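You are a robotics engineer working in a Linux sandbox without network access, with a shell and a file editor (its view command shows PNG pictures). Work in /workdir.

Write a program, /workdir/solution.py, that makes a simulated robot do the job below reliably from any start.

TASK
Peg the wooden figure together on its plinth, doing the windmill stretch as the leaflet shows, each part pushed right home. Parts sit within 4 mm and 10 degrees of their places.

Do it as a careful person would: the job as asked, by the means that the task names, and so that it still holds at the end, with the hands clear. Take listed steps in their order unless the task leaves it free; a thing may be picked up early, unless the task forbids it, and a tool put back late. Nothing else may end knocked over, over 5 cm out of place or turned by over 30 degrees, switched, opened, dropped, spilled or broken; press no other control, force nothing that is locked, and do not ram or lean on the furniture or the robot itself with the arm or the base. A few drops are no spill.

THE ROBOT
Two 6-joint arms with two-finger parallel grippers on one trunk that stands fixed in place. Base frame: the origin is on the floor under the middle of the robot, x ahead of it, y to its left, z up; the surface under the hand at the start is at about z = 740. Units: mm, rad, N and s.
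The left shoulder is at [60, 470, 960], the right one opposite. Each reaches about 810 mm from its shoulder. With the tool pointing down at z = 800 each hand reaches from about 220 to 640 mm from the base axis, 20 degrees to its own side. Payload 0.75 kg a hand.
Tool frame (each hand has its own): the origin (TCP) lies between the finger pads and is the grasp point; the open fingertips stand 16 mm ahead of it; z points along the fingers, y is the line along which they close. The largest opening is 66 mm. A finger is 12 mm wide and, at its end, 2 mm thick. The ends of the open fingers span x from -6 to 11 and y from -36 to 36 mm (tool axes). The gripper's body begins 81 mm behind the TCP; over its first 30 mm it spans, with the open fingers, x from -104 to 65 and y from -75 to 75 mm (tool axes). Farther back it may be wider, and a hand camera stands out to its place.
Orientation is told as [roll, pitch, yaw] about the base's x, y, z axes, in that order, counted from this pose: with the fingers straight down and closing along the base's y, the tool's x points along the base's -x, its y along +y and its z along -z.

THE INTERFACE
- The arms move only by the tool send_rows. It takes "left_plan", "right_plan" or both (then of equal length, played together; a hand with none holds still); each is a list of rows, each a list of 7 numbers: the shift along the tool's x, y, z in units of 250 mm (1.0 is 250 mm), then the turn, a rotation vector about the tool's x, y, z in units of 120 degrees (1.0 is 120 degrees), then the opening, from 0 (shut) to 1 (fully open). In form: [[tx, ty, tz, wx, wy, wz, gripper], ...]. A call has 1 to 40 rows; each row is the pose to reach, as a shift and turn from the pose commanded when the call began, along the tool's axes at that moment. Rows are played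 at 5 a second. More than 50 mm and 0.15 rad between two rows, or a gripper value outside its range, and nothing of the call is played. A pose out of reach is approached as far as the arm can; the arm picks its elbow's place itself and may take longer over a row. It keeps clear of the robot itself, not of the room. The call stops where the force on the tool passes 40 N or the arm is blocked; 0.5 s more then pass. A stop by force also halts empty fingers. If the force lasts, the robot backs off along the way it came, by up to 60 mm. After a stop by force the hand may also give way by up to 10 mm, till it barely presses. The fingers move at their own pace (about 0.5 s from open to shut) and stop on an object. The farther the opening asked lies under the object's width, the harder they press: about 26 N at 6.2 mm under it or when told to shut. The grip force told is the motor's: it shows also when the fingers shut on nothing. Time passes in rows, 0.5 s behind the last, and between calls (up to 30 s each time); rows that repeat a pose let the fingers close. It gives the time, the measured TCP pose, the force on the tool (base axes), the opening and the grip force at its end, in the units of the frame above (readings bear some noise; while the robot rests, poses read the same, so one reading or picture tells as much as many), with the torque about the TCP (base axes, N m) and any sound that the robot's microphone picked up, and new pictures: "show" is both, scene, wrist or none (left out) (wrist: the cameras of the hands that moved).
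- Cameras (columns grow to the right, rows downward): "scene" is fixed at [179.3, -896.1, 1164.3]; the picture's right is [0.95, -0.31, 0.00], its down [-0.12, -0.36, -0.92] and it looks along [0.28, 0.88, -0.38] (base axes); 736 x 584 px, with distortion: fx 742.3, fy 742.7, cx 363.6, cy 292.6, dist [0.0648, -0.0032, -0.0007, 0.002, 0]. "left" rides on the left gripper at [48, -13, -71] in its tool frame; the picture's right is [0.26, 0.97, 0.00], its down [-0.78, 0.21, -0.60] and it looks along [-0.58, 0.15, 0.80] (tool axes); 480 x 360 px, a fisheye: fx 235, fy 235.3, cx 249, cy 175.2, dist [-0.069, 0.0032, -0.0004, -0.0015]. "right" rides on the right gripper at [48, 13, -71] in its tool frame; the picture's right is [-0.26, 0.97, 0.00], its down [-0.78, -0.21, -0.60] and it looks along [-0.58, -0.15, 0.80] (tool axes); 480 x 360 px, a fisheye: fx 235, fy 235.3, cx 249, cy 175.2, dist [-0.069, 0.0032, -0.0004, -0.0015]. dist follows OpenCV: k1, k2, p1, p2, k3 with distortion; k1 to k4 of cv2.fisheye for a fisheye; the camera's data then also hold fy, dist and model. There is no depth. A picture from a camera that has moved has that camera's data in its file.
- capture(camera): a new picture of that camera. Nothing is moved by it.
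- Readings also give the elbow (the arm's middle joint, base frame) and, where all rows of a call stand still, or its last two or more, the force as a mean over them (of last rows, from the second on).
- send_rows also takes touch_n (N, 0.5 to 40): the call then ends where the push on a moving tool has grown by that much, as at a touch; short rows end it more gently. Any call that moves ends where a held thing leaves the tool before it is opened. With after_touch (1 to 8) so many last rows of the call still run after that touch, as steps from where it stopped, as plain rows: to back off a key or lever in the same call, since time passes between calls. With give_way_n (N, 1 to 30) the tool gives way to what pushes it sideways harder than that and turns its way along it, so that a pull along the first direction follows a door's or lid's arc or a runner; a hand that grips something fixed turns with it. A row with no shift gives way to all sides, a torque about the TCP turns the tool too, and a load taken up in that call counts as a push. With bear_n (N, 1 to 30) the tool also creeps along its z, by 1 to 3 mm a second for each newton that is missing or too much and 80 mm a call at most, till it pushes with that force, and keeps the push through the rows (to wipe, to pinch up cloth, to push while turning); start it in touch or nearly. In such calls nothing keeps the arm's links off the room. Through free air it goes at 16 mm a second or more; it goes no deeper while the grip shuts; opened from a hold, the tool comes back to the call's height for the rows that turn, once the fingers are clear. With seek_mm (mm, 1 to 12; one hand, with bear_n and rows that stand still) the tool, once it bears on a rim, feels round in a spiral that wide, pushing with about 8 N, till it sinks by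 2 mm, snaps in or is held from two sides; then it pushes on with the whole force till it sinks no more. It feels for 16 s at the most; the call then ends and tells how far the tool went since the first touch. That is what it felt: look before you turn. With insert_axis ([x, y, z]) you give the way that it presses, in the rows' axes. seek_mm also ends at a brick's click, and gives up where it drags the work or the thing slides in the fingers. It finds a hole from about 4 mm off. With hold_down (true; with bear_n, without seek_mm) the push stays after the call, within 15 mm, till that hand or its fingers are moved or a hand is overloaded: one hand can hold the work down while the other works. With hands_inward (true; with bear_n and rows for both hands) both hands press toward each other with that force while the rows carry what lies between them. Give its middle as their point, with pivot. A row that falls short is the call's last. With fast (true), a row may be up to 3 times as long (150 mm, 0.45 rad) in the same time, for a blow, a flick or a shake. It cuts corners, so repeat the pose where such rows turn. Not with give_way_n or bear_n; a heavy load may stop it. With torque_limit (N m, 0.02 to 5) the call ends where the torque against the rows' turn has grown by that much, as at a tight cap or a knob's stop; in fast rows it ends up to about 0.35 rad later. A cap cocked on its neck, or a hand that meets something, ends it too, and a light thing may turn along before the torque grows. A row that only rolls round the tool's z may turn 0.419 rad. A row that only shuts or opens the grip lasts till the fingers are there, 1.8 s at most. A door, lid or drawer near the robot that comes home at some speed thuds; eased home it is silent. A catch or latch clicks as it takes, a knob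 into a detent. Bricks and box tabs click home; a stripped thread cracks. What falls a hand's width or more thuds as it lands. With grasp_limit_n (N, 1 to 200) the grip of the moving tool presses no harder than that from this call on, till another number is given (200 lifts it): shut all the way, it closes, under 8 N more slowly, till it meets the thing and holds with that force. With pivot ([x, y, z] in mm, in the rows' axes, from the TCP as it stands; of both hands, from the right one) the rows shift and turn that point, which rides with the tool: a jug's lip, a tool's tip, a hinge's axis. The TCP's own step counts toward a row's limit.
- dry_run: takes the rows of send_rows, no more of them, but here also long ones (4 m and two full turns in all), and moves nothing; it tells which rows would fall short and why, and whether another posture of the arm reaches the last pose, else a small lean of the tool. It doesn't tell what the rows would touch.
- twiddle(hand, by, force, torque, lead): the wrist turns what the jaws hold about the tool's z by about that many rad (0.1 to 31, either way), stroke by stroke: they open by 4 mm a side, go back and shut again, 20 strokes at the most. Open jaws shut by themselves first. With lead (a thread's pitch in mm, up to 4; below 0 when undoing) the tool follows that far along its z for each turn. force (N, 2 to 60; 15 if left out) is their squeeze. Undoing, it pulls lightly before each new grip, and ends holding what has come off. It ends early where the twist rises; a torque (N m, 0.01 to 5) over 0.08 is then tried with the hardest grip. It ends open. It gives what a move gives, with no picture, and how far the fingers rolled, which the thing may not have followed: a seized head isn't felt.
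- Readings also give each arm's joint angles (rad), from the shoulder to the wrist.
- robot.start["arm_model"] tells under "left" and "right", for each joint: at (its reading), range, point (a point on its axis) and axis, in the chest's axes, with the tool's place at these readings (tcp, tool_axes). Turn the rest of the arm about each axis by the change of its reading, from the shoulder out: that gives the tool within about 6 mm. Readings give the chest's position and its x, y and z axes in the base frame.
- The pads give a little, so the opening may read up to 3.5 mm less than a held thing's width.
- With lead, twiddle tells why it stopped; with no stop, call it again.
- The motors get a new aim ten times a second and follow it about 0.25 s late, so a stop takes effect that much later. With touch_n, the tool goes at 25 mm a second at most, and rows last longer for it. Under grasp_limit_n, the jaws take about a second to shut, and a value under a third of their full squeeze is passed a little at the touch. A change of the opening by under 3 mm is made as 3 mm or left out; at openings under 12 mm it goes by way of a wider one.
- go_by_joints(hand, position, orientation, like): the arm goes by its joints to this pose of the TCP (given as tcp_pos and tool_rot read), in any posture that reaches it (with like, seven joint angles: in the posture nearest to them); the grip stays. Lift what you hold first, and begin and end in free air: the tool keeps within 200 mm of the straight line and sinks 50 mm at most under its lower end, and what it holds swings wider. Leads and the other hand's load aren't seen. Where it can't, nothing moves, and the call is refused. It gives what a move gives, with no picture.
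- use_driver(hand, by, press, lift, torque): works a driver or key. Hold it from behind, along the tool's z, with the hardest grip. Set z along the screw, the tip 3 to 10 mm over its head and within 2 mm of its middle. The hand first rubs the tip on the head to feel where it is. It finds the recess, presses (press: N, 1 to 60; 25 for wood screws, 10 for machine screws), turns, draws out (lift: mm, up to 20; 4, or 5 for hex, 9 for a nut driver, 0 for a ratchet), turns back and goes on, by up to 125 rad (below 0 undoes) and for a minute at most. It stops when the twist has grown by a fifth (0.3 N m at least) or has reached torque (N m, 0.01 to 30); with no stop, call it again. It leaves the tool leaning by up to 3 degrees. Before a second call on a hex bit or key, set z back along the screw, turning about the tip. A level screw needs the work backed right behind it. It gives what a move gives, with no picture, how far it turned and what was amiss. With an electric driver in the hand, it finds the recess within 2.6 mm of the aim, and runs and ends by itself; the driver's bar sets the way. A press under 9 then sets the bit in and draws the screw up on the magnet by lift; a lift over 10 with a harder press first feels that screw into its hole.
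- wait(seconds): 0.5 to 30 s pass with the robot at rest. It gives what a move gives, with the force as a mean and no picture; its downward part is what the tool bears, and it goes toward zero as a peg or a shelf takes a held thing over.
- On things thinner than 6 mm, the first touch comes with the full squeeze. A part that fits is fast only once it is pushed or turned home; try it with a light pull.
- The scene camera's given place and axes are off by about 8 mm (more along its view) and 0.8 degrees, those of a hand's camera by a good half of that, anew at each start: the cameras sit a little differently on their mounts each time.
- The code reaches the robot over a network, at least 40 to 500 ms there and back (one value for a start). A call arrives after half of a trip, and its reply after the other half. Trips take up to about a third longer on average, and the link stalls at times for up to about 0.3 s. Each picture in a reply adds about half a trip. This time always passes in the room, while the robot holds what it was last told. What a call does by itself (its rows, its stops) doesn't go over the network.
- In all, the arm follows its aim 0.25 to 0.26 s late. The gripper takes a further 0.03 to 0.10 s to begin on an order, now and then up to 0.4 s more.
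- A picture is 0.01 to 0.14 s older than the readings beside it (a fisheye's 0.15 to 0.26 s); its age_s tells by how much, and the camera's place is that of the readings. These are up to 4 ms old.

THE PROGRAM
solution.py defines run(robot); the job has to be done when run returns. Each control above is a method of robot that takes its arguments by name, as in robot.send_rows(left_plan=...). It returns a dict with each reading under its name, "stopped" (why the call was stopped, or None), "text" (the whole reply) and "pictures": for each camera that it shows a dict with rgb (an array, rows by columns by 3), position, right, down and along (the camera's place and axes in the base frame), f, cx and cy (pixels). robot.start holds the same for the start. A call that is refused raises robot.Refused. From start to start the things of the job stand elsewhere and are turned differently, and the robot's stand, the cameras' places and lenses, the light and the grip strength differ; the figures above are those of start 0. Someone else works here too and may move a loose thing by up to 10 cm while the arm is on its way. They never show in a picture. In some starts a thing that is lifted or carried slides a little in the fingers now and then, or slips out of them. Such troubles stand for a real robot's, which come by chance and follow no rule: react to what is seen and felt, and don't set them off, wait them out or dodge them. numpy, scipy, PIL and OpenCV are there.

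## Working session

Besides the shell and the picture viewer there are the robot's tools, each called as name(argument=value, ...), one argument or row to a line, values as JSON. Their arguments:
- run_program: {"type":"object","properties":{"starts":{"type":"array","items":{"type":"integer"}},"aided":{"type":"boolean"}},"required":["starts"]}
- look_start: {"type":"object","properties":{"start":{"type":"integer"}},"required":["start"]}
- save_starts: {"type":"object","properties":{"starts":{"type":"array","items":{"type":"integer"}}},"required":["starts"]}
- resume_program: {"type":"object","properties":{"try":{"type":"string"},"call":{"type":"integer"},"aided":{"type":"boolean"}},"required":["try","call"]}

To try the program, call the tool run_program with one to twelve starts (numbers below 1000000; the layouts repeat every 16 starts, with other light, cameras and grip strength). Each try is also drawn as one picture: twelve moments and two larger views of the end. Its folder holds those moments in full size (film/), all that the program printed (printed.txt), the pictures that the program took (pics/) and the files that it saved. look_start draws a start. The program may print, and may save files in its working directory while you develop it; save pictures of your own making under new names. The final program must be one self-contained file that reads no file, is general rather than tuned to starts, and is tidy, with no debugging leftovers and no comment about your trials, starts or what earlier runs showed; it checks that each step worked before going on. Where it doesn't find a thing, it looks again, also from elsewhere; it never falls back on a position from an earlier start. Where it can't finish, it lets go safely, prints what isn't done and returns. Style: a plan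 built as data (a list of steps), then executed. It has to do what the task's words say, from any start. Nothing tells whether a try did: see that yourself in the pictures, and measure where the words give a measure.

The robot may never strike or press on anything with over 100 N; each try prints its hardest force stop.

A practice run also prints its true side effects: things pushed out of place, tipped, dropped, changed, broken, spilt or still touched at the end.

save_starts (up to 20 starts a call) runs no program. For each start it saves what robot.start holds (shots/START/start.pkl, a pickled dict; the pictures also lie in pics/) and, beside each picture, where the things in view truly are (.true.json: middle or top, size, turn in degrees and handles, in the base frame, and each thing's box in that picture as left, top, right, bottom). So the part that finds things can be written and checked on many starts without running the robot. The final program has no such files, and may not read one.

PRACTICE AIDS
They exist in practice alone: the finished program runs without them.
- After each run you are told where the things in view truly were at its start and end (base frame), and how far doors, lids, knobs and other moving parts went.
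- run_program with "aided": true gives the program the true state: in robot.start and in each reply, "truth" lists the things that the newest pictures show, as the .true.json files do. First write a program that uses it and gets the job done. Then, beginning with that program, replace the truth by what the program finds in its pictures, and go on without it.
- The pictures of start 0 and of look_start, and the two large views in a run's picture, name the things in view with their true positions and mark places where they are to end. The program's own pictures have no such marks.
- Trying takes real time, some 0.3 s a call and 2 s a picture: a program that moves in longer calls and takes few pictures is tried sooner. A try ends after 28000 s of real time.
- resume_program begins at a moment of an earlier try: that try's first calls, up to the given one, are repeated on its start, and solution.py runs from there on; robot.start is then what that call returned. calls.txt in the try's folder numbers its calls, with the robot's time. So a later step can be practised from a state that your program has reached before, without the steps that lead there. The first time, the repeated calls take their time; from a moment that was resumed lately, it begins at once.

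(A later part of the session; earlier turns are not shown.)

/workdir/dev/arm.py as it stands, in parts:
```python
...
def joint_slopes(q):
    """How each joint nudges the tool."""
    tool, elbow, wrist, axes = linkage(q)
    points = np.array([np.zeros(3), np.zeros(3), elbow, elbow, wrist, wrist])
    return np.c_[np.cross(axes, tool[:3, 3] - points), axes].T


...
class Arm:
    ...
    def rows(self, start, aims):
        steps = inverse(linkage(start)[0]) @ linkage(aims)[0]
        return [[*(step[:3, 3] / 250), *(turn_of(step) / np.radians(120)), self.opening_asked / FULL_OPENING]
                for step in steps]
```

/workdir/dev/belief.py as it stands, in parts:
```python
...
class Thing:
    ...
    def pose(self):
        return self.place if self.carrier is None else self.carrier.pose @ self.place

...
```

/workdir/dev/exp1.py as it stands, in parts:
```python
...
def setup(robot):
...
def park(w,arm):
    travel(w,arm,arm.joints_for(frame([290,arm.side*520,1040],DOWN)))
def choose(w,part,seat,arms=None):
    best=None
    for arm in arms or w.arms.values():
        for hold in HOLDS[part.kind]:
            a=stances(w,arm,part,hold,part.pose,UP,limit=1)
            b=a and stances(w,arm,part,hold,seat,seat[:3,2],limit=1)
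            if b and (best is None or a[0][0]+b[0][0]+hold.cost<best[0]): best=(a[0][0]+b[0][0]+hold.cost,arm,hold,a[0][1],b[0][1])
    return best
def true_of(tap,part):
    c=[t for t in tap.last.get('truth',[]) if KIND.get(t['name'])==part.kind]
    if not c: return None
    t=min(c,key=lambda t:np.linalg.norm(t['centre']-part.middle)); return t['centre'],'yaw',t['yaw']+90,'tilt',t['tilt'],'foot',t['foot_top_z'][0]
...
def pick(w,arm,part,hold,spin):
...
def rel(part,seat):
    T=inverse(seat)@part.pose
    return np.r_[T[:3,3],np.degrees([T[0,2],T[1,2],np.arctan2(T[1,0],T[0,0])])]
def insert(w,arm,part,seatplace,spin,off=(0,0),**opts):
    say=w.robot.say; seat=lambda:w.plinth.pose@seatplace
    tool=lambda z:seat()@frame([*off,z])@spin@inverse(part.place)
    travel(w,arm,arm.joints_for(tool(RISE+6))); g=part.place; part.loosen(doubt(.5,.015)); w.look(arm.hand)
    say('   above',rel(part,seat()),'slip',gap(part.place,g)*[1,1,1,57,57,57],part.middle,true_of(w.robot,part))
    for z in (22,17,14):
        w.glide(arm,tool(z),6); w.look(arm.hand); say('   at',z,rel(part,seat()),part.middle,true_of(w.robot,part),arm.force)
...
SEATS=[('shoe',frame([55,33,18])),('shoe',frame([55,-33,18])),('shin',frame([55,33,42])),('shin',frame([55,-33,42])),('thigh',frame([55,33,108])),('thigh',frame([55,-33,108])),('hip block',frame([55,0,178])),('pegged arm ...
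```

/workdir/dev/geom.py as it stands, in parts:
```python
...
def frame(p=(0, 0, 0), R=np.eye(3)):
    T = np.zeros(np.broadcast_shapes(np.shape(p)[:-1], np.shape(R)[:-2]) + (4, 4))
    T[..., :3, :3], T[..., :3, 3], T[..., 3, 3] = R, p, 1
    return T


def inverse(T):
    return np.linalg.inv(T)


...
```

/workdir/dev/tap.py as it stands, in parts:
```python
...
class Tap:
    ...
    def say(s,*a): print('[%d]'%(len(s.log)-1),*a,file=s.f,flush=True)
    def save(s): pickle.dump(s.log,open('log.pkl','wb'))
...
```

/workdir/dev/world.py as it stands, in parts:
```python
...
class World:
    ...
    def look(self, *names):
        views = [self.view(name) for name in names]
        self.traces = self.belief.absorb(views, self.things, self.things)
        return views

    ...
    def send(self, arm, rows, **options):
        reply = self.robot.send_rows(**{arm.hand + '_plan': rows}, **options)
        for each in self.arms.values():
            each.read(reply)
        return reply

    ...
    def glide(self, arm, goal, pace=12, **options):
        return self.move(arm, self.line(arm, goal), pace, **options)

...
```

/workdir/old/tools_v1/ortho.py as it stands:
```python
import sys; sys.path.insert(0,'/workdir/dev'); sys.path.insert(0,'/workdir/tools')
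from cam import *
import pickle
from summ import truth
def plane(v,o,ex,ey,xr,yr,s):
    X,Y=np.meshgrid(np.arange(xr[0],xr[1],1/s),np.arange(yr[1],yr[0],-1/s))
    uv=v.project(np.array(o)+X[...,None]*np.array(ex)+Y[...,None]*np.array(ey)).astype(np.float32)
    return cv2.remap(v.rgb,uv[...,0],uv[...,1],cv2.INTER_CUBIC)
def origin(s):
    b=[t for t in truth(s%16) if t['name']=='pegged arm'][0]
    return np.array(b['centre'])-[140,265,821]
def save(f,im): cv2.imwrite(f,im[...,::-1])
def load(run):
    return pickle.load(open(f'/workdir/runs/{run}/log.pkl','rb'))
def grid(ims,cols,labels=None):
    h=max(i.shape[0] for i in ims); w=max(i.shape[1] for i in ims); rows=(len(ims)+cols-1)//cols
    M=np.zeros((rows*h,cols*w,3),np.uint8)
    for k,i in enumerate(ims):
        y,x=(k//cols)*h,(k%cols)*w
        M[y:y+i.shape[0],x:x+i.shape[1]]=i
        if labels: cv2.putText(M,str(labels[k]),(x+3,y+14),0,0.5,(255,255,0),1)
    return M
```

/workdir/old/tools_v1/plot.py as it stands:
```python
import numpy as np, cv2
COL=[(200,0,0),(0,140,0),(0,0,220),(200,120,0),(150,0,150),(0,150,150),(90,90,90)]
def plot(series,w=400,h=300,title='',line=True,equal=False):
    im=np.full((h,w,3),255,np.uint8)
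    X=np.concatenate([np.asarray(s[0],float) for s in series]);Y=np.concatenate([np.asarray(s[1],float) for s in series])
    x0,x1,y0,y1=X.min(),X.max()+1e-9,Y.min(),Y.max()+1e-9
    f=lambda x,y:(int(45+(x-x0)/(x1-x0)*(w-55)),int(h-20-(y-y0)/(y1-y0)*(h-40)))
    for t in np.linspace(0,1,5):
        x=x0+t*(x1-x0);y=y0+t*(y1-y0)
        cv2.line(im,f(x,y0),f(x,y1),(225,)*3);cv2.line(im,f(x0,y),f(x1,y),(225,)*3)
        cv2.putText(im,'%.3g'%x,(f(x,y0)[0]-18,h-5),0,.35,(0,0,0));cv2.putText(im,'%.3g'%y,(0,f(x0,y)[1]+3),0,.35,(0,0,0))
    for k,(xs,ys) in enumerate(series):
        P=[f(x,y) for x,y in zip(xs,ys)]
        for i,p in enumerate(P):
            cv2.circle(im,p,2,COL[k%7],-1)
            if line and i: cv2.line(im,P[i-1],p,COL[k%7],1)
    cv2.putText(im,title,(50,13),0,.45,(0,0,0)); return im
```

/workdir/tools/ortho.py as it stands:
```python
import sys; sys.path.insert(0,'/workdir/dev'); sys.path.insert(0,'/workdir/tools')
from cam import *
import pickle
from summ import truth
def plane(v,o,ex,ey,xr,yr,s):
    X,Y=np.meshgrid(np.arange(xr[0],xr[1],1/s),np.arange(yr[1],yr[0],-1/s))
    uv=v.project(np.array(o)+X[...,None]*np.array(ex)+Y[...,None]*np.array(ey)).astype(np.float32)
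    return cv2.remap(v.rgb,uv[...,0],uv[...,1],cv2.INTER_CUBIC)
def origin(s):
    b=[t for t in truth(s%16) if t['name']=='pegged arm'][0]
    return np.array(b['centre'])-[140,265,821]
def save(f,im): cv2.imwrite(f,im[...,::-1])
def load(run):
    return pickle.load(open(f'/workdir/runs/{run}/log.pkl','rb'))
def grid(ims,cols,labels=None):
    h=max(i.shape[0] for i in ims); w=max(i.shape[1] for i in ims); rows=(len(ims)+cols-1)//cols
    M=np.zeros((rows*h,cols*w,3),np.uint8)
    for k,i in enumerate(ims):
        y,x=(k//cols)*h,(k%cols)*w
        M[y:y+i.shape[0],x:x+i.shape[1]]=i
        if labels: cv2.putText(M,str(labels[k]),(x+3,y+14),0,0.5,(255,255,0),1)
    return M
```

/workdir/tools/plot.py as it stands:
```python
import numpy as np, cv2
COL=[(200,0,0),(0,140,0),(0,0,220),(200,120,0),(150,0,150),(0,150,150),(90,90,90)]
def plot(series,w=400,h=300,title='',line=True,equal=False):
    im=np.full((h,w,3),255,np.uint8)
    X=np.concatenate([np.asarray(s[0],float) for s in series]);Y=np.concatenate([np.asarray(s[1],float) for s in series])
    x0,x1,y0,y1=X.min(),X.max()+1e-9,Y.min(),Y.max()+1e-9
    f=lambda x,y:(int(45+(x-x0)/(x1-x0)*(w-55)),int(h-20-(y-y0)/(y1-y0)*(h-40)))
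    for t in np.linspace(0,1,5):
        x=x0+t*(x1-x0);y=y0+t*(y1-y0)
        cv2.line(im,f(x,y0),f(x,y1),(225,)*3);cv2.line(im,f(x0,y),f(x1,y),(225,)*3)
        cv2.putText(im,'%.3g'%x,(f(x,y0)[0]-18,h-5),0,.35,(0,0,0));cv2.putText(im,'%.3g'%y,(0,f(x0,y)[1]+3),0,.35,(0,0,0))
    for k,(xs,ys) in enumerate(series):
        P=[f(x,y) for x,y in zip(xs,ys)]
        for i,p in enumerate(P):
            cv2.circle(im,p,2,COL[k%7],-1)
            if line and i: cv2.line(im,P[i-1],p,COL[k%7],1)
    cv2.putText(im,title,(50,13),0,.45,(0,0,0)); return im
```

run_program(
  starts=[8,15],
  aided=true,
)

```text
start 8: the program ran to its end; ended at 182 s after 92 calls; force stops 1, the hardest at 40 N; side effects: none; picture: runs/009_start8/film.png
truly, at the start (base frame, mm): toy shoe middle [443.0, -335.0, 766.0], turned 42.0 degrees; toy shoe middle [328.0, -414.0, 766.0], turned 110.0 degrees; figure shin middle [353.0, 108.0, 787.0], turned -46.0 degrees; figure shin middle [361.0, -343.0, 787.0], turned -69.0 degrees; figure thigh middle [462.0, 113.0, 789.0], turned -156.0 degrees; figure thigh middle [425.0, -412.0, 789.0], turned 147.0 degrees; hip block middle [615.0, -322.0, 771.0], turned -84.0 degrees; pegged arm middle [600.0, 90.0, 821.0], turned -90.0 degrees; figure trunk middle [548.0, 0.0, 807.0], turned -90.0 degrees; wristband arm middle [610.0, -430.0, 813.0], turned -90.0 degrees; figure head middle [524.0, -298.0, 780.0], turned -74.0 degrees; massage knob middle [341.0, -790.0, 753.0], turned 90.0 degrees; massage knob middle [341.0, -730.0, 753.0], turned 90.0 degrees; massage knob middle [341.0, -850.0, 753.0], turned 90.0 degrees; massage knob middle [341.0, -670.0, 753.0], turned 90.0 degrees; machine housing middle [461.0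, -760.0, 765.0], turned -90.0 degrees
truly, at the end (base frame, mm): toy shoe middle [451.0, -236.0, 784.0], turned -101.0 degrees; toy shoe middle [328.0, -414.0, 766.0], turned 110.0 degrees; figure shin middle [353.0, 108.0, 787.0], turned -47.0 degrees; figure shin middle [590.0, -255.0, 764.0], turned -33.0 degrees; figure thigh middle [462.0, 113.0, 789.0], turned -156.0 degrees; figure thigh middle [554.0, -237.0, 781.0], turned 36.0 degrees; hip block middle [615.0, -322.0, 771.0], turned -84.0 degrees; pegged arm middle [600.0, 90.0, 821.0], turned -90.0 degrees; figure trunk middle [548.0, 0.0, 807.0], turned -90.0 degrees; wristband arm middle [610.0, -430.0, 813.0], turned -90.0 degrees; figure head middle [523.0, -300.0, 780.0], turned -65.0 degrees; figure kit board middle [485.0, -175.0, 778.0], turned -90.0 degrees; weighted plinth middle [421.0, -192.0, 763.0], turned -106.0 degrees; figure leaflet middle [790.0, -81.0, 873.0], turned -94.0 degrees; idler gear middle [595.0, -560.0, 750.0], turned -90.0 degrees; kneading disc middle [488.0, -575.0, 751.0], turned -90.0 degrees

start 15: the program crashed; ended at 83 s after 47 calls; force stops 0; side effects: fig shin r is still touched; picture: runs/009_start15/film.png
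truly, at the start (base frame, mm): toy shoe middle [360.0, 94.0, 766.0], turned 5.0 degrees; toy shoe middle [423.0, -417.0, 766.0], turned -2.0 degrees; figure shin middle [435.0, 32.0, 787.0], turned -92.0 degrees; figure shin middle [331.0, -168.0, 787.0], turned -113.0 degrees; figure thigh middle [651.0, 137.0, 789.0], turned -89.0 degrees; figure thigh middle [405.0, -240.0, 789.0], turned -163.0 degrees; hip block middle [536.0, -274.0, 771.0], turned 87.0 degrees; pegged arm middle [600.0, 140.0, 821.0], turned -90.0 degrees; figure trunk middle [548.0, 50.0, 807.0], turned -90.0 degrees; wristband arm middle [610.0, -380.0, 813.0], turned -90.0 degrees; figure head middle [623.0, -127.0, 780.0], turned -10.0 degrees; weighted plinth middle [460.0, -125.0, 763.0], turned -90.0 degrees; figure kit board middle [485.0, -125.0, 778.0], turned -90.0 degrees; kneading disc middle [370.0, -525.0, 751.0], turned -90.0 degrees; kneading disc middle [488.0, -525.0, 751.0], turned -90.0 degrees
truly, at the end (base frame, mm): toy shoe middle [360.0, 94.0, 766.0], turned 5.0 degrees; toy shoe middle [503.0, -141.0, 784.0], turned -85.0 degrees; figure shin middle [435.0, 32.0, 787.0], turned -92.0 degrees; figure shin middle [331.0, -167.0, 820.0], turned -113.0 degrees; figure thigh middle [651.0, 137.0, 789.0], turned -89.0 degrees; figure thigh middle [403.0, -290.0, 789.0], turned -163.0 degrees; hip block middle [536.0, -274.0, 771.0], turned 87.0 degrees; pegged arm middle [600.0, 140.0, 821.0], turned -90.0 degrees; figure trunk middle [549.0, 50.0, 807.0], turned -90.0 degrees; wristband arm middle [610.0, -380.0, 813.0], turned -90.0 degrees; figure head middle [623.0, -127.0, 780.0], turned -10.0 degrees; weighted plinth middle [460.0, -112.0, 763.0], turned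 -85.0 degrees; figure kit board middle [485.0, -125.0, 778.0], turned -90.0 degrees; kneading disc middle [370.0, -525.0, 751.0], turned -90.0 degrees; kneading disc middle [488.0, -525.0, 751.0], turned -90.0 degrees; idler gear middle [595.0, -510.0, 750.0], turned -90.0 degrees
Traceback (most recent call last):
  File "solution.py", line 11, in run
    pick(w,arm,part,hold,s0); insert(w,arm,part,sp,s1)
                              ~~~~~~^^^^^^^^^^^^^^^^^^
  File "/workdir/dev/exp1.py", line 50, in insert
    travel(w,arm,arm.joints_for(tool(RISE+6))); g=part.place; part.loosen(doubt(.5,.015)); w.look(arm.hand)
    ~~~~~~^^^^^^^^^^^^^^^^^^^^^^^^^^^^^^^^^^^^
  File "/workdir/dev/room.py", line 118, in travel
    stopped = world.move(arm, route(world, arm, goal), 26 if arm.held else 36, rest=2, corners=True)
                              ~~~~~^^^^^^^^^^^^^^^^^^
  File "/workdir/dev/room.py", line 114, in route
    raise Trouble(f'there is no clear way for the {arm.hand} arm')
world.Trouble: there is no clear way for the right arm
```

```bash
cd /workdir && cut -c1-330 runs/009_start15/notes.txt; grep -v look runs/009_start8/notes.txt | cut -c1-330 | head -24
```

```text
[1]    look 0.2s finge:55/95 finge:53/83
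[2]    look 0.0s finge:43/83 finge:61/95
[2]    look 4.3s board:352/526 plint:185/292 shoe:30/44 shoe:76/79 shin:42/44 shin:37/48 thigh:16/24 thigh:32/58 hip b:78/81 pegge:22/29 trunk:79/118 wrist:74/80 head:46/50
[2]    look 4.3s board:169/200 plint:238/260 shoe:3/12 shoe:17/36 shin:24/31 shin:13/22 thigh:30/35 hip b:63/63 trunk:31/40 wrist:42/50 head:28/29
[2]    look 4.3s board:80/161 plint:94/110 shoe:23/41 shin:9/23 thigh:15/16 thigh:20/22 pegge:39/49 trunk:52/108
[3] == shoe right tilt 15 False cost 14.248676246363045
[6]    look 0.3s board:129/225 plint:45/109 shoe:9/15 shoe:63/84 shin:17/24 thigh:7/9 thigh:3/43 hip b:27/34 pegge:15/21 trunk:55/70 wrist:16/19 head:18/20
[8]    look 0.1s board:109/193 plint:32/70 shoe:79/102 shin:10/14 thigh:8/9 thigh:1/42 hip b:16/27 pegge:12/20 trunk:49/66 wrist:9/11 head:15/15
[9]    settle [ 0.1  1.2 -0.9  0.2  0.1 -0. ]
[10]    look 0.1s board:106/171 plint:39/54 shoe:78/101 shin:2/10 thigh:7/9 thigh:3/32 hip b:4/12 pegge:15/19 trunk:53/71 head:11/13
[10]    at grasp [ 0.2  1.1 -0.9  0.2  0.  -0. ] ([423.0, -417.0, 766.0], 'yaw', 88.0, 'tilt', 0, 'foot', 749.0)
[13]    look 0.2s board:90/173 plint:34/40 shoe:61/92 shin:4/10 thigh:7/9 thigh:3/19 pegge:12/19 trunk:57/69 wrist:13/14
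[13]    closed 28.8 21.1 [ 0.4 -0.6  0.5 -1.   0.9  0.2] ([423.0, -417.0, 767.0], 'yaw', 89.0, 'tilt', 0, 'foot', 750.0)
[15]    look 0.1s board:133/205 plint:48/84 shoe:58/92 shin:13/18 thigh:7/11 thigh:0/22 pegge:16/22 trunk:50/71 wrist:29/34
[15]    lifted 28.8 slip [ 0.   0.2  0.  -0.3  0.1 -0. ] force [-0.7  0.7 -3.5] [ 423.8 -418.8  797. ] ([423.0, -417.0, 798.0], 'yaw', 89.0, 'tilt', 1, 'foot', 780.0)
[17]    look 0.1s board:75/94 plint:189/218 shoe:56/90 hip b:65/86 trunk:19/32 head:4/10
[17]    above [-0.  -2.1 35.3  0.4  0.9 -0.1] slip [ 0.2 -0.  -0.1  0.1  0.2 -0.1] [ 502.  -160.2  818.6] ([501.0, -160.0, 819.0], 'yaw', 0.0, 'tilt', 2, 'foot', 801.0)
[19]    look 0.1s board:63/89 plint:197/218 shoe:58/91 hip b:47/67 trunk:17/29 head:13/14
[19]    at 22 [ 0.  -0.4 21.9  0.1  0.1  0.1] [ 501.9 -158.8  805.1] ([501.0, -158.0, 806.0], 'yaw', 0.0, 'tilt', 2, 'foot', 787.0) [0.8 1.3 0.1]
[21]    look 0.1s board:58/81 plint:197/221 shoe:55/91 hip b:45/58 trunk:13/22 head:7/13
[21]    at 17 [-0.1  0.1 17.7  0.1 -0.1 -0.1] [ 501.9 -158.3  800.9] ([501.0, -158.0, 801.0], 'yaw', 0.0, 'tilt', 2, 'foot', 783.0) [1.  0.7 1.5]
[23]    look 0.0s board:45/65 plint:185/206 shoe:58/91 hip b:38/53 trunk:12/18 head:10/22
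[23]    at 14 [-0.2  0.3 13.5  0.2 -0.1  0.1] [ 501.7 -158.1  796.6] ([501.0, -158.0, 797.0], 'yaw', 0.0, 'tilt', 2, 'foot', 779.0) [0.5 1.2 0.7]
[24]    down {'bear_n': 8, 'seek_mm': 5} [-3.   8.   1.7  0.1  0.2  2.1] [-0.2 -1.7  8.8] t 54.4 | ['the right tool went since the first touch: [-2.6, 7.3, 0.1]']
[25]    look 0.1s board:34/53 plint:0/171 shoe:58/91 hip b:45/46 trunk:7/15 head:32/36
[25]    seen [-2.9  7.8  1.4  1.2  0.6  2. ] slip [-0.  -0.1  0.2  0.4  1.1 -0. ] ([498.0, -150.0, 786.0], 'yaw', 2.0, 'tilt', 1, 'foot', 768.0)
[26]    down {'bear_n': 15} [-2.   8.2  1.   1.1  0.5  2.1] [ -9.3 -11.4  14.2] t 57.5 | []
[27]    look 0.1s board:36/55 plint:0/175 shoe:61/92 hip b:44/45 trunk:6/14 head:31/34
[27]    seen [-2.2  8.   1.1  1.6  0.4  1.9] slip [ 0.2 -0.  -0.  -0.1  0.5  0.2] ([499.0, -150.0, 786.0], 'yaw', 2.0, 'tilt', 1, 'foot', 768.0)
[28]    down {'bear_n': 25} [-1.1  9.   0.8  1.3  0.2  2. ] [-16.5 -16.4  23.8] t 60.6 | []
[29]    look 0.1s board:31/53 plint:2/174 shoe:61/91 hip b:42/45 trunk:6/14 head:34/37
[29]    seen [-1.2  8.9  0.9  1.6  0.3  1.8] slip [ 0.1 -0.  -0.   0.1  0.3  0.2] ([500.0, -149.0, 785.0], 'yaw', 2.0, 'tilt', 1, 'foot', 768.0)
[32]    look 0.1s board:60/64 plint:17/241 shoe:49/95 hip b:41/49 trunk:15/20 head:57/62
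[32]    released [ 2.3 15.5  0.5  0.5  1.   1.9] ([503.0, -141.0, 784.0], 'yaw', 5.0, 'tilt', 0, 'foot', 767.0)
[32] == shin right tilt 40 False cost 1.7570722341260754
[35]    look 0.1s board:37/47 plint:6/183 shoe:26/29 shin:42/65 thigh:0/21 hip b:49/66
[37]    look 0.0s board:38/49 plint:8/196 shin:47/62 hip b:8/11
[38]    settle [ 0.9  0.2  1.8  0.3 -0.2  0.1]
[39]    settle [-0.1  1.3  0.9  0.1 -0.4 -0.1]
[40]    settle [-1.2 -0.9 -2.5 -0.2  0.2  0.4]
[41]    settle [ 0.9  0.5  0.6 -0.  -0.1 -0.4]
[42]    look 0.0s board:28/38 plint:4/169 shin:38/66
[42]    at grasp [ 0.9  0.4  0.8 -0.  -0.1  0. ] ([331.0, -168.0, 787.0], 'yaw', -23.0, 'tilt', 0, 'foot', 749.0)
[45]    look 0.1s board:21/26 plint:5/174 shin:30/50 hip b:10/18
[45]    closed 28.0 20.8 [-0.6  0.1  0.   0.1 -0.3  0. ] ([331.0, -168.0, 788.0], 'yaw', -23.0, 'tilt', 0, 'foot', 749.0)
[47]    look 0.1s board:30/35 plint:0/154 shin:34/50 thigh:0/26 hip b:46/72
[47]    lifted 28.0 slip [-0.2  0.1  0.  -0.   0.2 -0. ] force [-0.2 -0.4 -3. ] [ 330.9 -168.9  818.3] ([331.0, -167.0, 819.0], 'yaw', -23.0, 'tilt', 0, 'foot', 781.0)
[3] == shoe right tilt 15 False cost 14.898009574092109
[9]    settle [-0.2 -0.2 -0.8 -0.1 -0.1  0.3]
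[10]    at grasp [-0.2 -0.5 -0.5 -0.1 -0.1  0.3] ([443.0, -335.0, 766.0], 'yaw', 132.0, 'tilt', 0, 'foot', 749.0)
[13]    closed 28.7 32.9 [ 0.2 -0.4  0.5 -1.3  0.   0.6] ([443.0, -335.0, 767.0], 'yaw', 132.0, 'tilt', 0, 'foot', 749.0)
[15]    lifted 28.7 slip [-0.2 -0.   0.1  0.  -0.4  0.1] force [ 0.7  0.3 -0.8] [ 448.3 -333.4  797.9] ([444.0, -335.0, 799.0], 'yaw', 133.0, 'tilt', 1, 'foot', 781.0)
[17]    above [-2.5  0.7 37.4  0.1  0.2 -0.1] slip [ 0.3  0.2 -0.1 -0.2  0.4 -0. ] [ 502.6 -203.9  821.9] ([498.0, -207.0, 821.0], 'yaw', 0.0, 'tilt', 2, 'foot', 803.0)
[19]    at 22 [-0.1 -1.2 21.6  0.5 -0.1 -0.1] [ 505.3 -205.7  806.2] ([501.0, -209.0, 805.0], 'yaw', 0.0, 'tilt', 1, 'foot', 787.0) [ 0.9 -1.   1. ]
[21]    at 17 [ 0.   0.4 17.4  0.2 -0.2  0. ] [ 505.4 -204.3  801.9] ([501.0, -207.0, 801.0], 'yaw', 0.0, 'tilt', 2, 'foot', 783.0) [1.4 0.6 0.1]
[23]    at 14 [-0.4  0.2 14.5  0.3 -0.2  0. ] [ 505.  -204.4  799.1] ([500.0, -208.0, 798.0], 'yaw', 0.0, 'tilt', 2, 'foot', 780.0) [0.5 0.1 0.7]
[24]    down {'bear_n': 8, 'seek_mm': 5} [-7.9 -9.1  1.1 -1.5 -1.2  0.8] [-0.  -0.   8.6] t 56.0 | ['the right tool went since the first touch: [-9.0, -9.6, -0.2]']
[25]    seen [-8.  -9.   1.  -0.2 -0.9  0.6] slip [ 0.  -0.  -0.   0.3  1.3  0. ] ([493.0, -217.0, 785.0], 'yaw', 0.0, 'tilt', 1, 'foot', 767.0)
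[26]    down {'bear_n': 15} [-7.8 -9.   1.  -0.7 -1.   0.8] [ 3.5  4.9 14.7] t 59.0 | []
[27]    seen [-8.1 -9.   0.8  0.4 -0.9  0.6] slip [ 0.2 -0.   0.1  0.1  1.1  0.1] ([493.0, -217.0, 785.0], 'yaw', 0.0, 'tilt', 1, 'foot', 767.0)
[28]    down {'bear_n': 25} [-7.6 -9.1  0.7 -0.  -0.9  0.8] [-5.   0.9 25. ] t 62.0 | []
[29]    seen [-8.  -9.1  0.5  0.9 -0.9  0.7] slip [ 0.2 -0.1  0.   0.   0.9  0.1] ([493.0, -217.0, 785.0], 'yaw', 1.0, 'tilt', 1, 'foot', 767.0)
[30]    STOP stopped in row 1 (right hand): the force on the tool passed its limit at 40 N (the readings are from after the stop); the commanded pose is now the measured one
[32]    released [ -7.8 -13.    0.2   0.9   0.3  -1.4] ([493.0, -218.0, 784.0], 'yaw', 2.0, 'tilt', 0, 'foot', 767.0)
[32] == shin right tilt 40 False cost 1.9368429850301774
[38]    settle [-0.1  0.3 -0.6 -0.2  0.2 -0.3]
[39]    at grasp [ 0.1  0.4 -0.7 -0.3  0.2 -0.4] ([361.0, -343.0, 787.0], 'yaw', 21.0, 'tilt', 0, 'foot', 749.0)
[42]    closed 28.7 32.6 [ 0.1 -0.1 -0.2  0.1 -0.2  0. ] ([361.0, -343.0, 787.0], 'yaw', 21.0, 'tilt', 0, 'foot', 749.0)
[44]    lifted 28.5 slip [-0.  -0.1  0.1  0.1  0.1 -0.1] force [ 0.8  0.8 -1.9] [ 367.5 -340.7  818.9] ([362.0, -341.0, 820.0], 'yaw', 21.0, 'tilt', 1, 'foot', 781.0)
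[46]    above [ -3.9  -2.5  35.5  -0.1   0.3 104.9] slip [ 0.2 -0.1 -0.2 -0.2 -0.1  0.1] [ 516.3 -207.3  864.2] ([511.0, -209.0, 865.0], 'yaw', 105.0, 'tilt', 1, 'foot', 826.0)
[48]    at 22 [  4.5   2.9  25.3  -0.6  -0.3 105.2] [ 524.3 -202.2  853.9] ([519.0, -204.0, 855.0], 'yaw', 106.0, 'tilt', 0, 'foot', 816.0) [-1.  -0.4  0.6]
```

```bash
cd /workdir
cat > /tmp/a.py <<'E'
import sys; sys.path[:0]=['/workdir/dev','/workdir/tools']
from tap import *
from plot import plot; import lib
from ortho import grid,save
ims=[]
for run in('006_start0','006_start1'):
    L=pickle.load(open(f'runs/{run}/log.pkl','rb')); h='right'; E=[];Tq=[]
    for l in L[2:]:
        r=l[2]; q=lib.q6(h,r[h+'_joint angles']); E.append(lib.ik(h,*l[3][h],q)-q)
        J=joint_slopes(q); Tq.append(J[:3].T@r[h+'_wrist_force']/1000+J[3:].T@r[h+'_torque'])
    E=np.array(E)*1e3;Tq=np.array(Tq)
    for j in range(6): ims.append(plot([(E[:92,j],Tq[:92,j]),(E[92:,j],Tq[92:,j])],300,260,f'{run} j{j}',False))
save('view/a.png',grid(ims,6))
L=pickle.load(open('runs/009_start8/log.pkl','rb'))
print(L[24][2]['text'])
for k in range(22,33): r=L[k][2]; print(k,L[k][0],r.get('right_tcp_pos'),r.get('right_wrist_force'),r.get('right_torque'),r.get('right_joint angles'),r.get('time'))
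E
python3 /tmp/a.py
```

```text
time: 56.0
left_tcp_pos: [287.5, 520.3, 1034.8]
left_tool_rot: [-0.038, -0.003, 0.005]
left_wrist_force: [0.7, -0.2, -0.1]
left_mean force: [0.76, 0.09, -0.09]
left_torque: [0.0, 0.0, 0.06]
left_gripper_width: 65.9
left_grip_force: 0.1
left_joint angles: [-0.25, -0.408, 0.0, 2.061, 0.037, 1.496, -0.248]
left_elbow: [-3.2, 453.9, 1259.2]
right_tcp_pos: [506.8, -217.2, 785.0]
right_tool_rot: [-0.082, -0.31, 0.112]
right_wrist_force: [11.2, 8.9, 7.5]
right_mean force: [-0.01, -0.02, 8.64]
right_torque: [0.13, 0.07, -0.05]
right_gripper_width: 28.7
right_grip_force: 33.6
right_joint angles: [0.599, 0.658, 0.0, 1.585, -0.344, 0.691, 0.744]
right_elbow: [250.0, -339.9, 1161.1]
right joints allow a turn about the tool's z of: [2.269, -3.665]
the right tool went since the first touch: [-9.0, -9.6, -0.2]
chest position: [0.2, 0.1, 960.1]
chest axes: [[1.0, 0.0, 0.0], [0.0, 1.0, -0.0002], [0.0, 0.0002, 1.0]]
22 send_rows [515.4, -208.1, 798.7] [0.5, 0.1, 0.7] [-0.02, 0.05, -0.06] [0.606, 0.681, 0.0, 1.477, -0.309, 0.812, 0.716] 40.2
23 capture None None None None None
24 send_rows [506.8, -217.2, 785.0] [11.2, 8.9, 7.5] [0.13, 0.07, -0.05] [0.599, 0.658, 0.0, 1.585, -0.344, 0.691, 0.744] 56.0
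25 capture None None None None None
26 send_rows [506.8, -217.2, 784.9] [3.4, 3.8, 15.0] [0.13, 0.2, -0.03] [0.6, 0.654, 0.0, 1.592, -0.353, 0.679, 0.75] 59.0
27 capture None None None None None
28 send_rows [507.2, -217.1, 784.8] [-3.7, 1.6, 23.3] [0.04, 0.27, -0.05] [0.6, 0.653, 0.0, 1.599, -0.363, 0.67, 0.757] 62.0
29 capture None None None None None
30 send_rows [507.2, -224.2, 784.9] [-0.9, 0.7, 0.4] [0.03, 0.02, -0.04] [0.59, 0.646, 0.0, 1.609, -0.367, 0.672, 0.759] 63.2
31 send_rows [493.9, -221.1, 837.6] [3.0, 2.4, -1.8] [0.05, -0.08, 0.03] [0.611, 0.513, 0.0, 1.644, -0.337, 0.756, 0.735] 65.3
32 capture None None None None None
```

View /workdir/view/a.png

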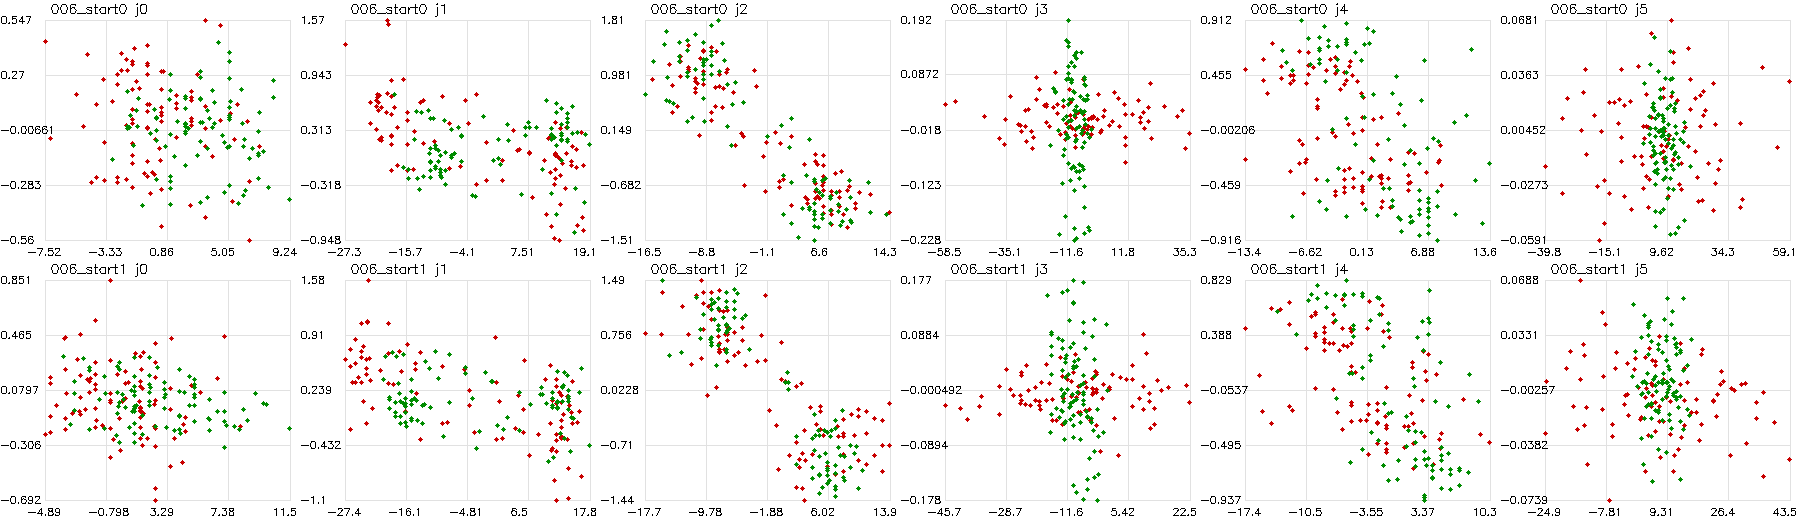

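View /workdir/runs/009_start15/ov/023_0.jpg

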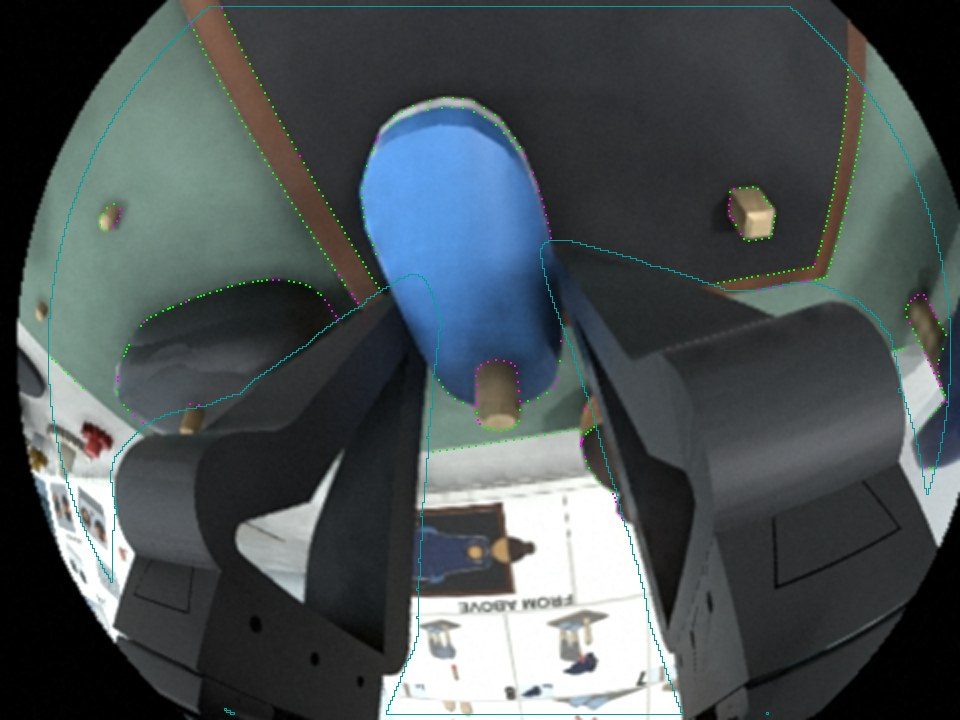

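```bash
cd /workdir && cat >> dev/exp1.py <<'E'
K0=np.array([150,265,227,30,60,20.])*1000
def extra(r): return [l for l in r['text'].split('\n') if not l.startswith(('left','right','chest','time'))]
def nudge(w,arm,dq,n=3):
    a=arm.q+arm.slack
    return w.send(arm,arm.rows(a,np.array([a+dq]*n)))
E
cat > solution.py <<'E'
import sys; sys.path.insert(0,'/workdir/dev')
from exp1 import *
def run(robot):
    tap,w=setup(robot); rng=np.random.default_rng(0); D=[]
    try:
        park(w,w.arms['left'])
        for kind,sp in (SEATS[1],):
            c=[(choose(w,p,w.plinth.pose@sp,[w.arms['right']]),p) for p in w.things if p.kind==kind and p.carrier is w.board]
            (cost,arm,hold,s0,s1),part=min([x for x in c if x[0]],key=lambda x:x[0][0])
            tap.say('==',kind,arm.hand,'tilt',hold.tilt,hold.flip,'cost',cost)
            pick(w,arm,part,hold,s0); insert(w,arm,part,sp,s1)
            seat=w.plinth.pose@sp
            tool=lambda z:seat@frame([0,0,z])@s1@inverse(part.place)
            for z in (11,9,7,5,3.5,2,1,0,-1):
                w.glide(arm,tool(z),6,rest=2); tap.say('  z',z,rel(part,seat),arm.force,extra(tap.last))
            w.look(arm.hand); tap.say(rel(part,w.plinth.pose@sp),true_of(tap,part))
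            for z in (2,5,9,14):
                w.glide(arm,tool(z),6,rest=2); tap.say('  up',z,rel(part,seat),arm.force,extra(tap.last))
            w.look(arm.hand); tap.say(rel(part,w.plinth.pose@sp),true_of(tap,part))
            for z in (13,9,5,2,0,-1):
                w.glide(arm,tool(z),6,rest=2); tap.say('  z',z,rel(part,seat),arm.force,extra(tap.last))
            tot=np.zeros(6)
            for F in [8,12,16,16]+[16]*24+[22,28,32,20,10,3]:
                J=joint_slopes(arm.q); dq=0.7*J[:3].T@(arm.force-[0,0,F])/K0
                if 4<len(D)<28 and len(D)%2: dq+=rng.normal(size=6)*[.008,.004,.004,.012,.012,.012]
                q0=arm.q; r=nudge(w,arm,dq); tot+=dq-(arm.q-q0)
                D.append((tot.copy(),J[:3].T@arm.force/1000+J[3:].T@r['right_torque']))
                tap.say('  F',F,rel(part,seat),arm.force,extra(r))
            w.look(arm.hand); tap.say(rel(part,w.plinth.pose@sp),true_of(tap,part))
            for z in (2,4,6,8,10):
                w.glide(arm,tool(z),6,rest=2); tap.say('  up',z,rel(part,seat),arm.force,extra(tap.last))
                if arm.force[2]<-14: break
            w.look(arm.hand); tap.say(rel(part,w.plinth.pose@sp),true_of(tap,part))
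    finally: tap.save(); pickle.dump(D,open('D.pkl','wb'))
E
```

```text
(no output)
```

run_program(
  starts=[8,15],
  aided=true,
)

```text
start 8: the program ran to its end; ended at 115 s after 85 calls; force stops 0; side effects: fig shoe l is still touched; picture: runs/010_start8/film.png
truly, at the start (base frame, mm): toy shoe middle [443.0, -335.0, 766.0], turned 42.0 degrees; toy shoe middle [328.0, -414.0, 766.0], turned 110.0 degrees; figure shin middle [353.0, 108.0, 787.0], turned -46.0 degrees; figure shin middle [361.0, -343.0, 787.0], turned -69.0 degrees; figure thigh middle [462.0, 113.0, 789.0], turned -156.0 degrees; figure thigh middle [425.0, -412.0, 789.0], turned 147.0 degrees; hip block middle [615.0, -322.0, 771.0], turned -84.0 degrees; pegged arm middle [600.0, 90.0, 821.0], turned -90.0 degrees; figure trunk middle [548.0, 0.0, 807.0], turned -90.0 degrees; wristband arm middle [610.0, -430.0, 813.0], turned -90.0 degrees; figure head middle [524.0, -298.0, 780.0], turned -74.0 degrees; massage knob middle [341.0, -790.0, 753.0], turned 90.0 degrees; massage knob middle [341.0, -730.0, 753.0], turned 90.0 degrees; massage knob middle [341.0, -850.0, 753.0], turned 90.0 degrees; massage knob middle [341.0, -670.0, 753.0], turned 90.0 degrees; machine housing middle [461.0, -760.0, 765.0], turned -90.0 degrees
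truly, at the end (base frame, mm): toy shoe middle [499.0, -203.0, 806.0], turned -92.0 degrees; toy shoe middle [328.0, -414.0, 766.0], turned 110.0 degrees; figure shin middle [353.0, 108.0, 787.0], turned -46.0 degrees; figure shin middle [361.0, -343.0, 787.0], turned -69.0 degrees; figure thigh middle [462.0, 113.0, 789.0], turned -156.0 degrees; figure thigh middle [425.0, -412.0, 789.0], turned 147.0 degrees; hip block middle [615.0, -322.0, 771.0], turned -84.0 degrees; pegged arm middle [600.0, 90.0, 821.0], turned -90.0 degrees; figure trunk middle [549.0, 0.0, 807.0], turned -90.0 degrees; wristband arm middle [610.0, -430.0, 813.0], turned -90.0 degrees; figure head middle [524.0, -298.0, 780.0], turned -74.0 degrees; figure kit board middle [485.0, -175.0, 778.0], turned -90.0 degrees; weighted plinth middle [459.0, -175.0, 763.0], turned -91.0 degrees; figure leaflet middle [790.0, -81.0, 873.0], turned -94.0 degrees; idler gear middle [595.0, -560.0, 750.0], turned -90.0 degrees; kneading disc middle [488.0, -575.0, 751.0], turned -90.0 degrees

start 15: the program ran to its end; ended at 113 s after 85 calls; force stops 0; side effects: fig shoe r is still touched; picture: runs/010_start15/film.png
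truly, at the start (base frame, mm): toy shoe middle [360.0, 94.0, 766.0], turned 5.0 degrees; toy shoe middle [423.0, -417.0, 766.0], turned -2.0 degrees; figure shin middle [435.0, 32.0, 787.0], turned -92.0 degrees; figure shin middle [331.0, -168.0, 787.0], turned -113.0 degrees; figure thigh middle [651.0, 137.0, 789.0], turned -89.0 degrees; figure thigh middle [405.0, -240.0, 789.0], turned -163.0 degrees; hip block middle [536.0, -274.0, 771.0], turned 87.0 degrees; pegged arm middle [600.0, 140.0, 821.0], turned -90.0 degrees; figure trunk middle [548.0, 50.0, 807.0], turned -90.0 degrees; wristband arm middle [610.0, -380.0, 813.0], turned -90.0 degrees; figure head middle [623.0, -127.0, 780.0], turned -10.0 degrees; weighted plinth middle [460.0, -125.0, 763.0], turned -90.0 degrees; figure kit board middle [485.0, -125.0, 778.0], turned -90.0 degrees; kneading disc middle [370.0, -525.0, 751.0], turned -90.0 degrees; kneading disc middle [488.0, -525.0, 751.0], turned -90.0 degrees
truly, at the end (base frame, mm): toy shoe middle [360.0, 94.0, 766.0], turned 5.0 degrees; toy shoe middle [494.0, -160.0, 795.0], turned -90.0 degrees; figure shin middle [435.0, 32.0, 787.0], turned -92.0 degrees; figure shin middle [331.0, -168.0, 787.0], turned -113.0 degrees; figure thigh middle [651.0, 137.0, 789.0], turned -89.0 degrees; figure thigh middle [405.0, -240.0, 789.0], turned -162.0 degrees; hip block middle [536.0, -274.0, 771.0], turned 87.0 degrees; pegged arm middle [600.0, 140.0, 821.0], turned -90.0 degrees; figure trunk middle [549.0, 50.0, 807.0], turned -90.0 degrees; wristband arm middle [610.0, -380.0, 813.0], turned -90.0 degrees; figure head middle [623.0, -127.0, 780.0], turned -9.0 degrees; figure kit board middle [485.0, -125.0, 778.0], turned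 -90.0 degrees; weighted plinth middle [457.0, -127.0, 763.0], turned -92.0 degrees; figure leaflet middle [831.0, -124.0, 873.0], turned -94.0 degrees; idler gear middle [595.0, -510.0, 750.0], turned -90.0 degrees; kneading disc middle [488.0, -525.0, 751.0], turned -90.0 degrees
```

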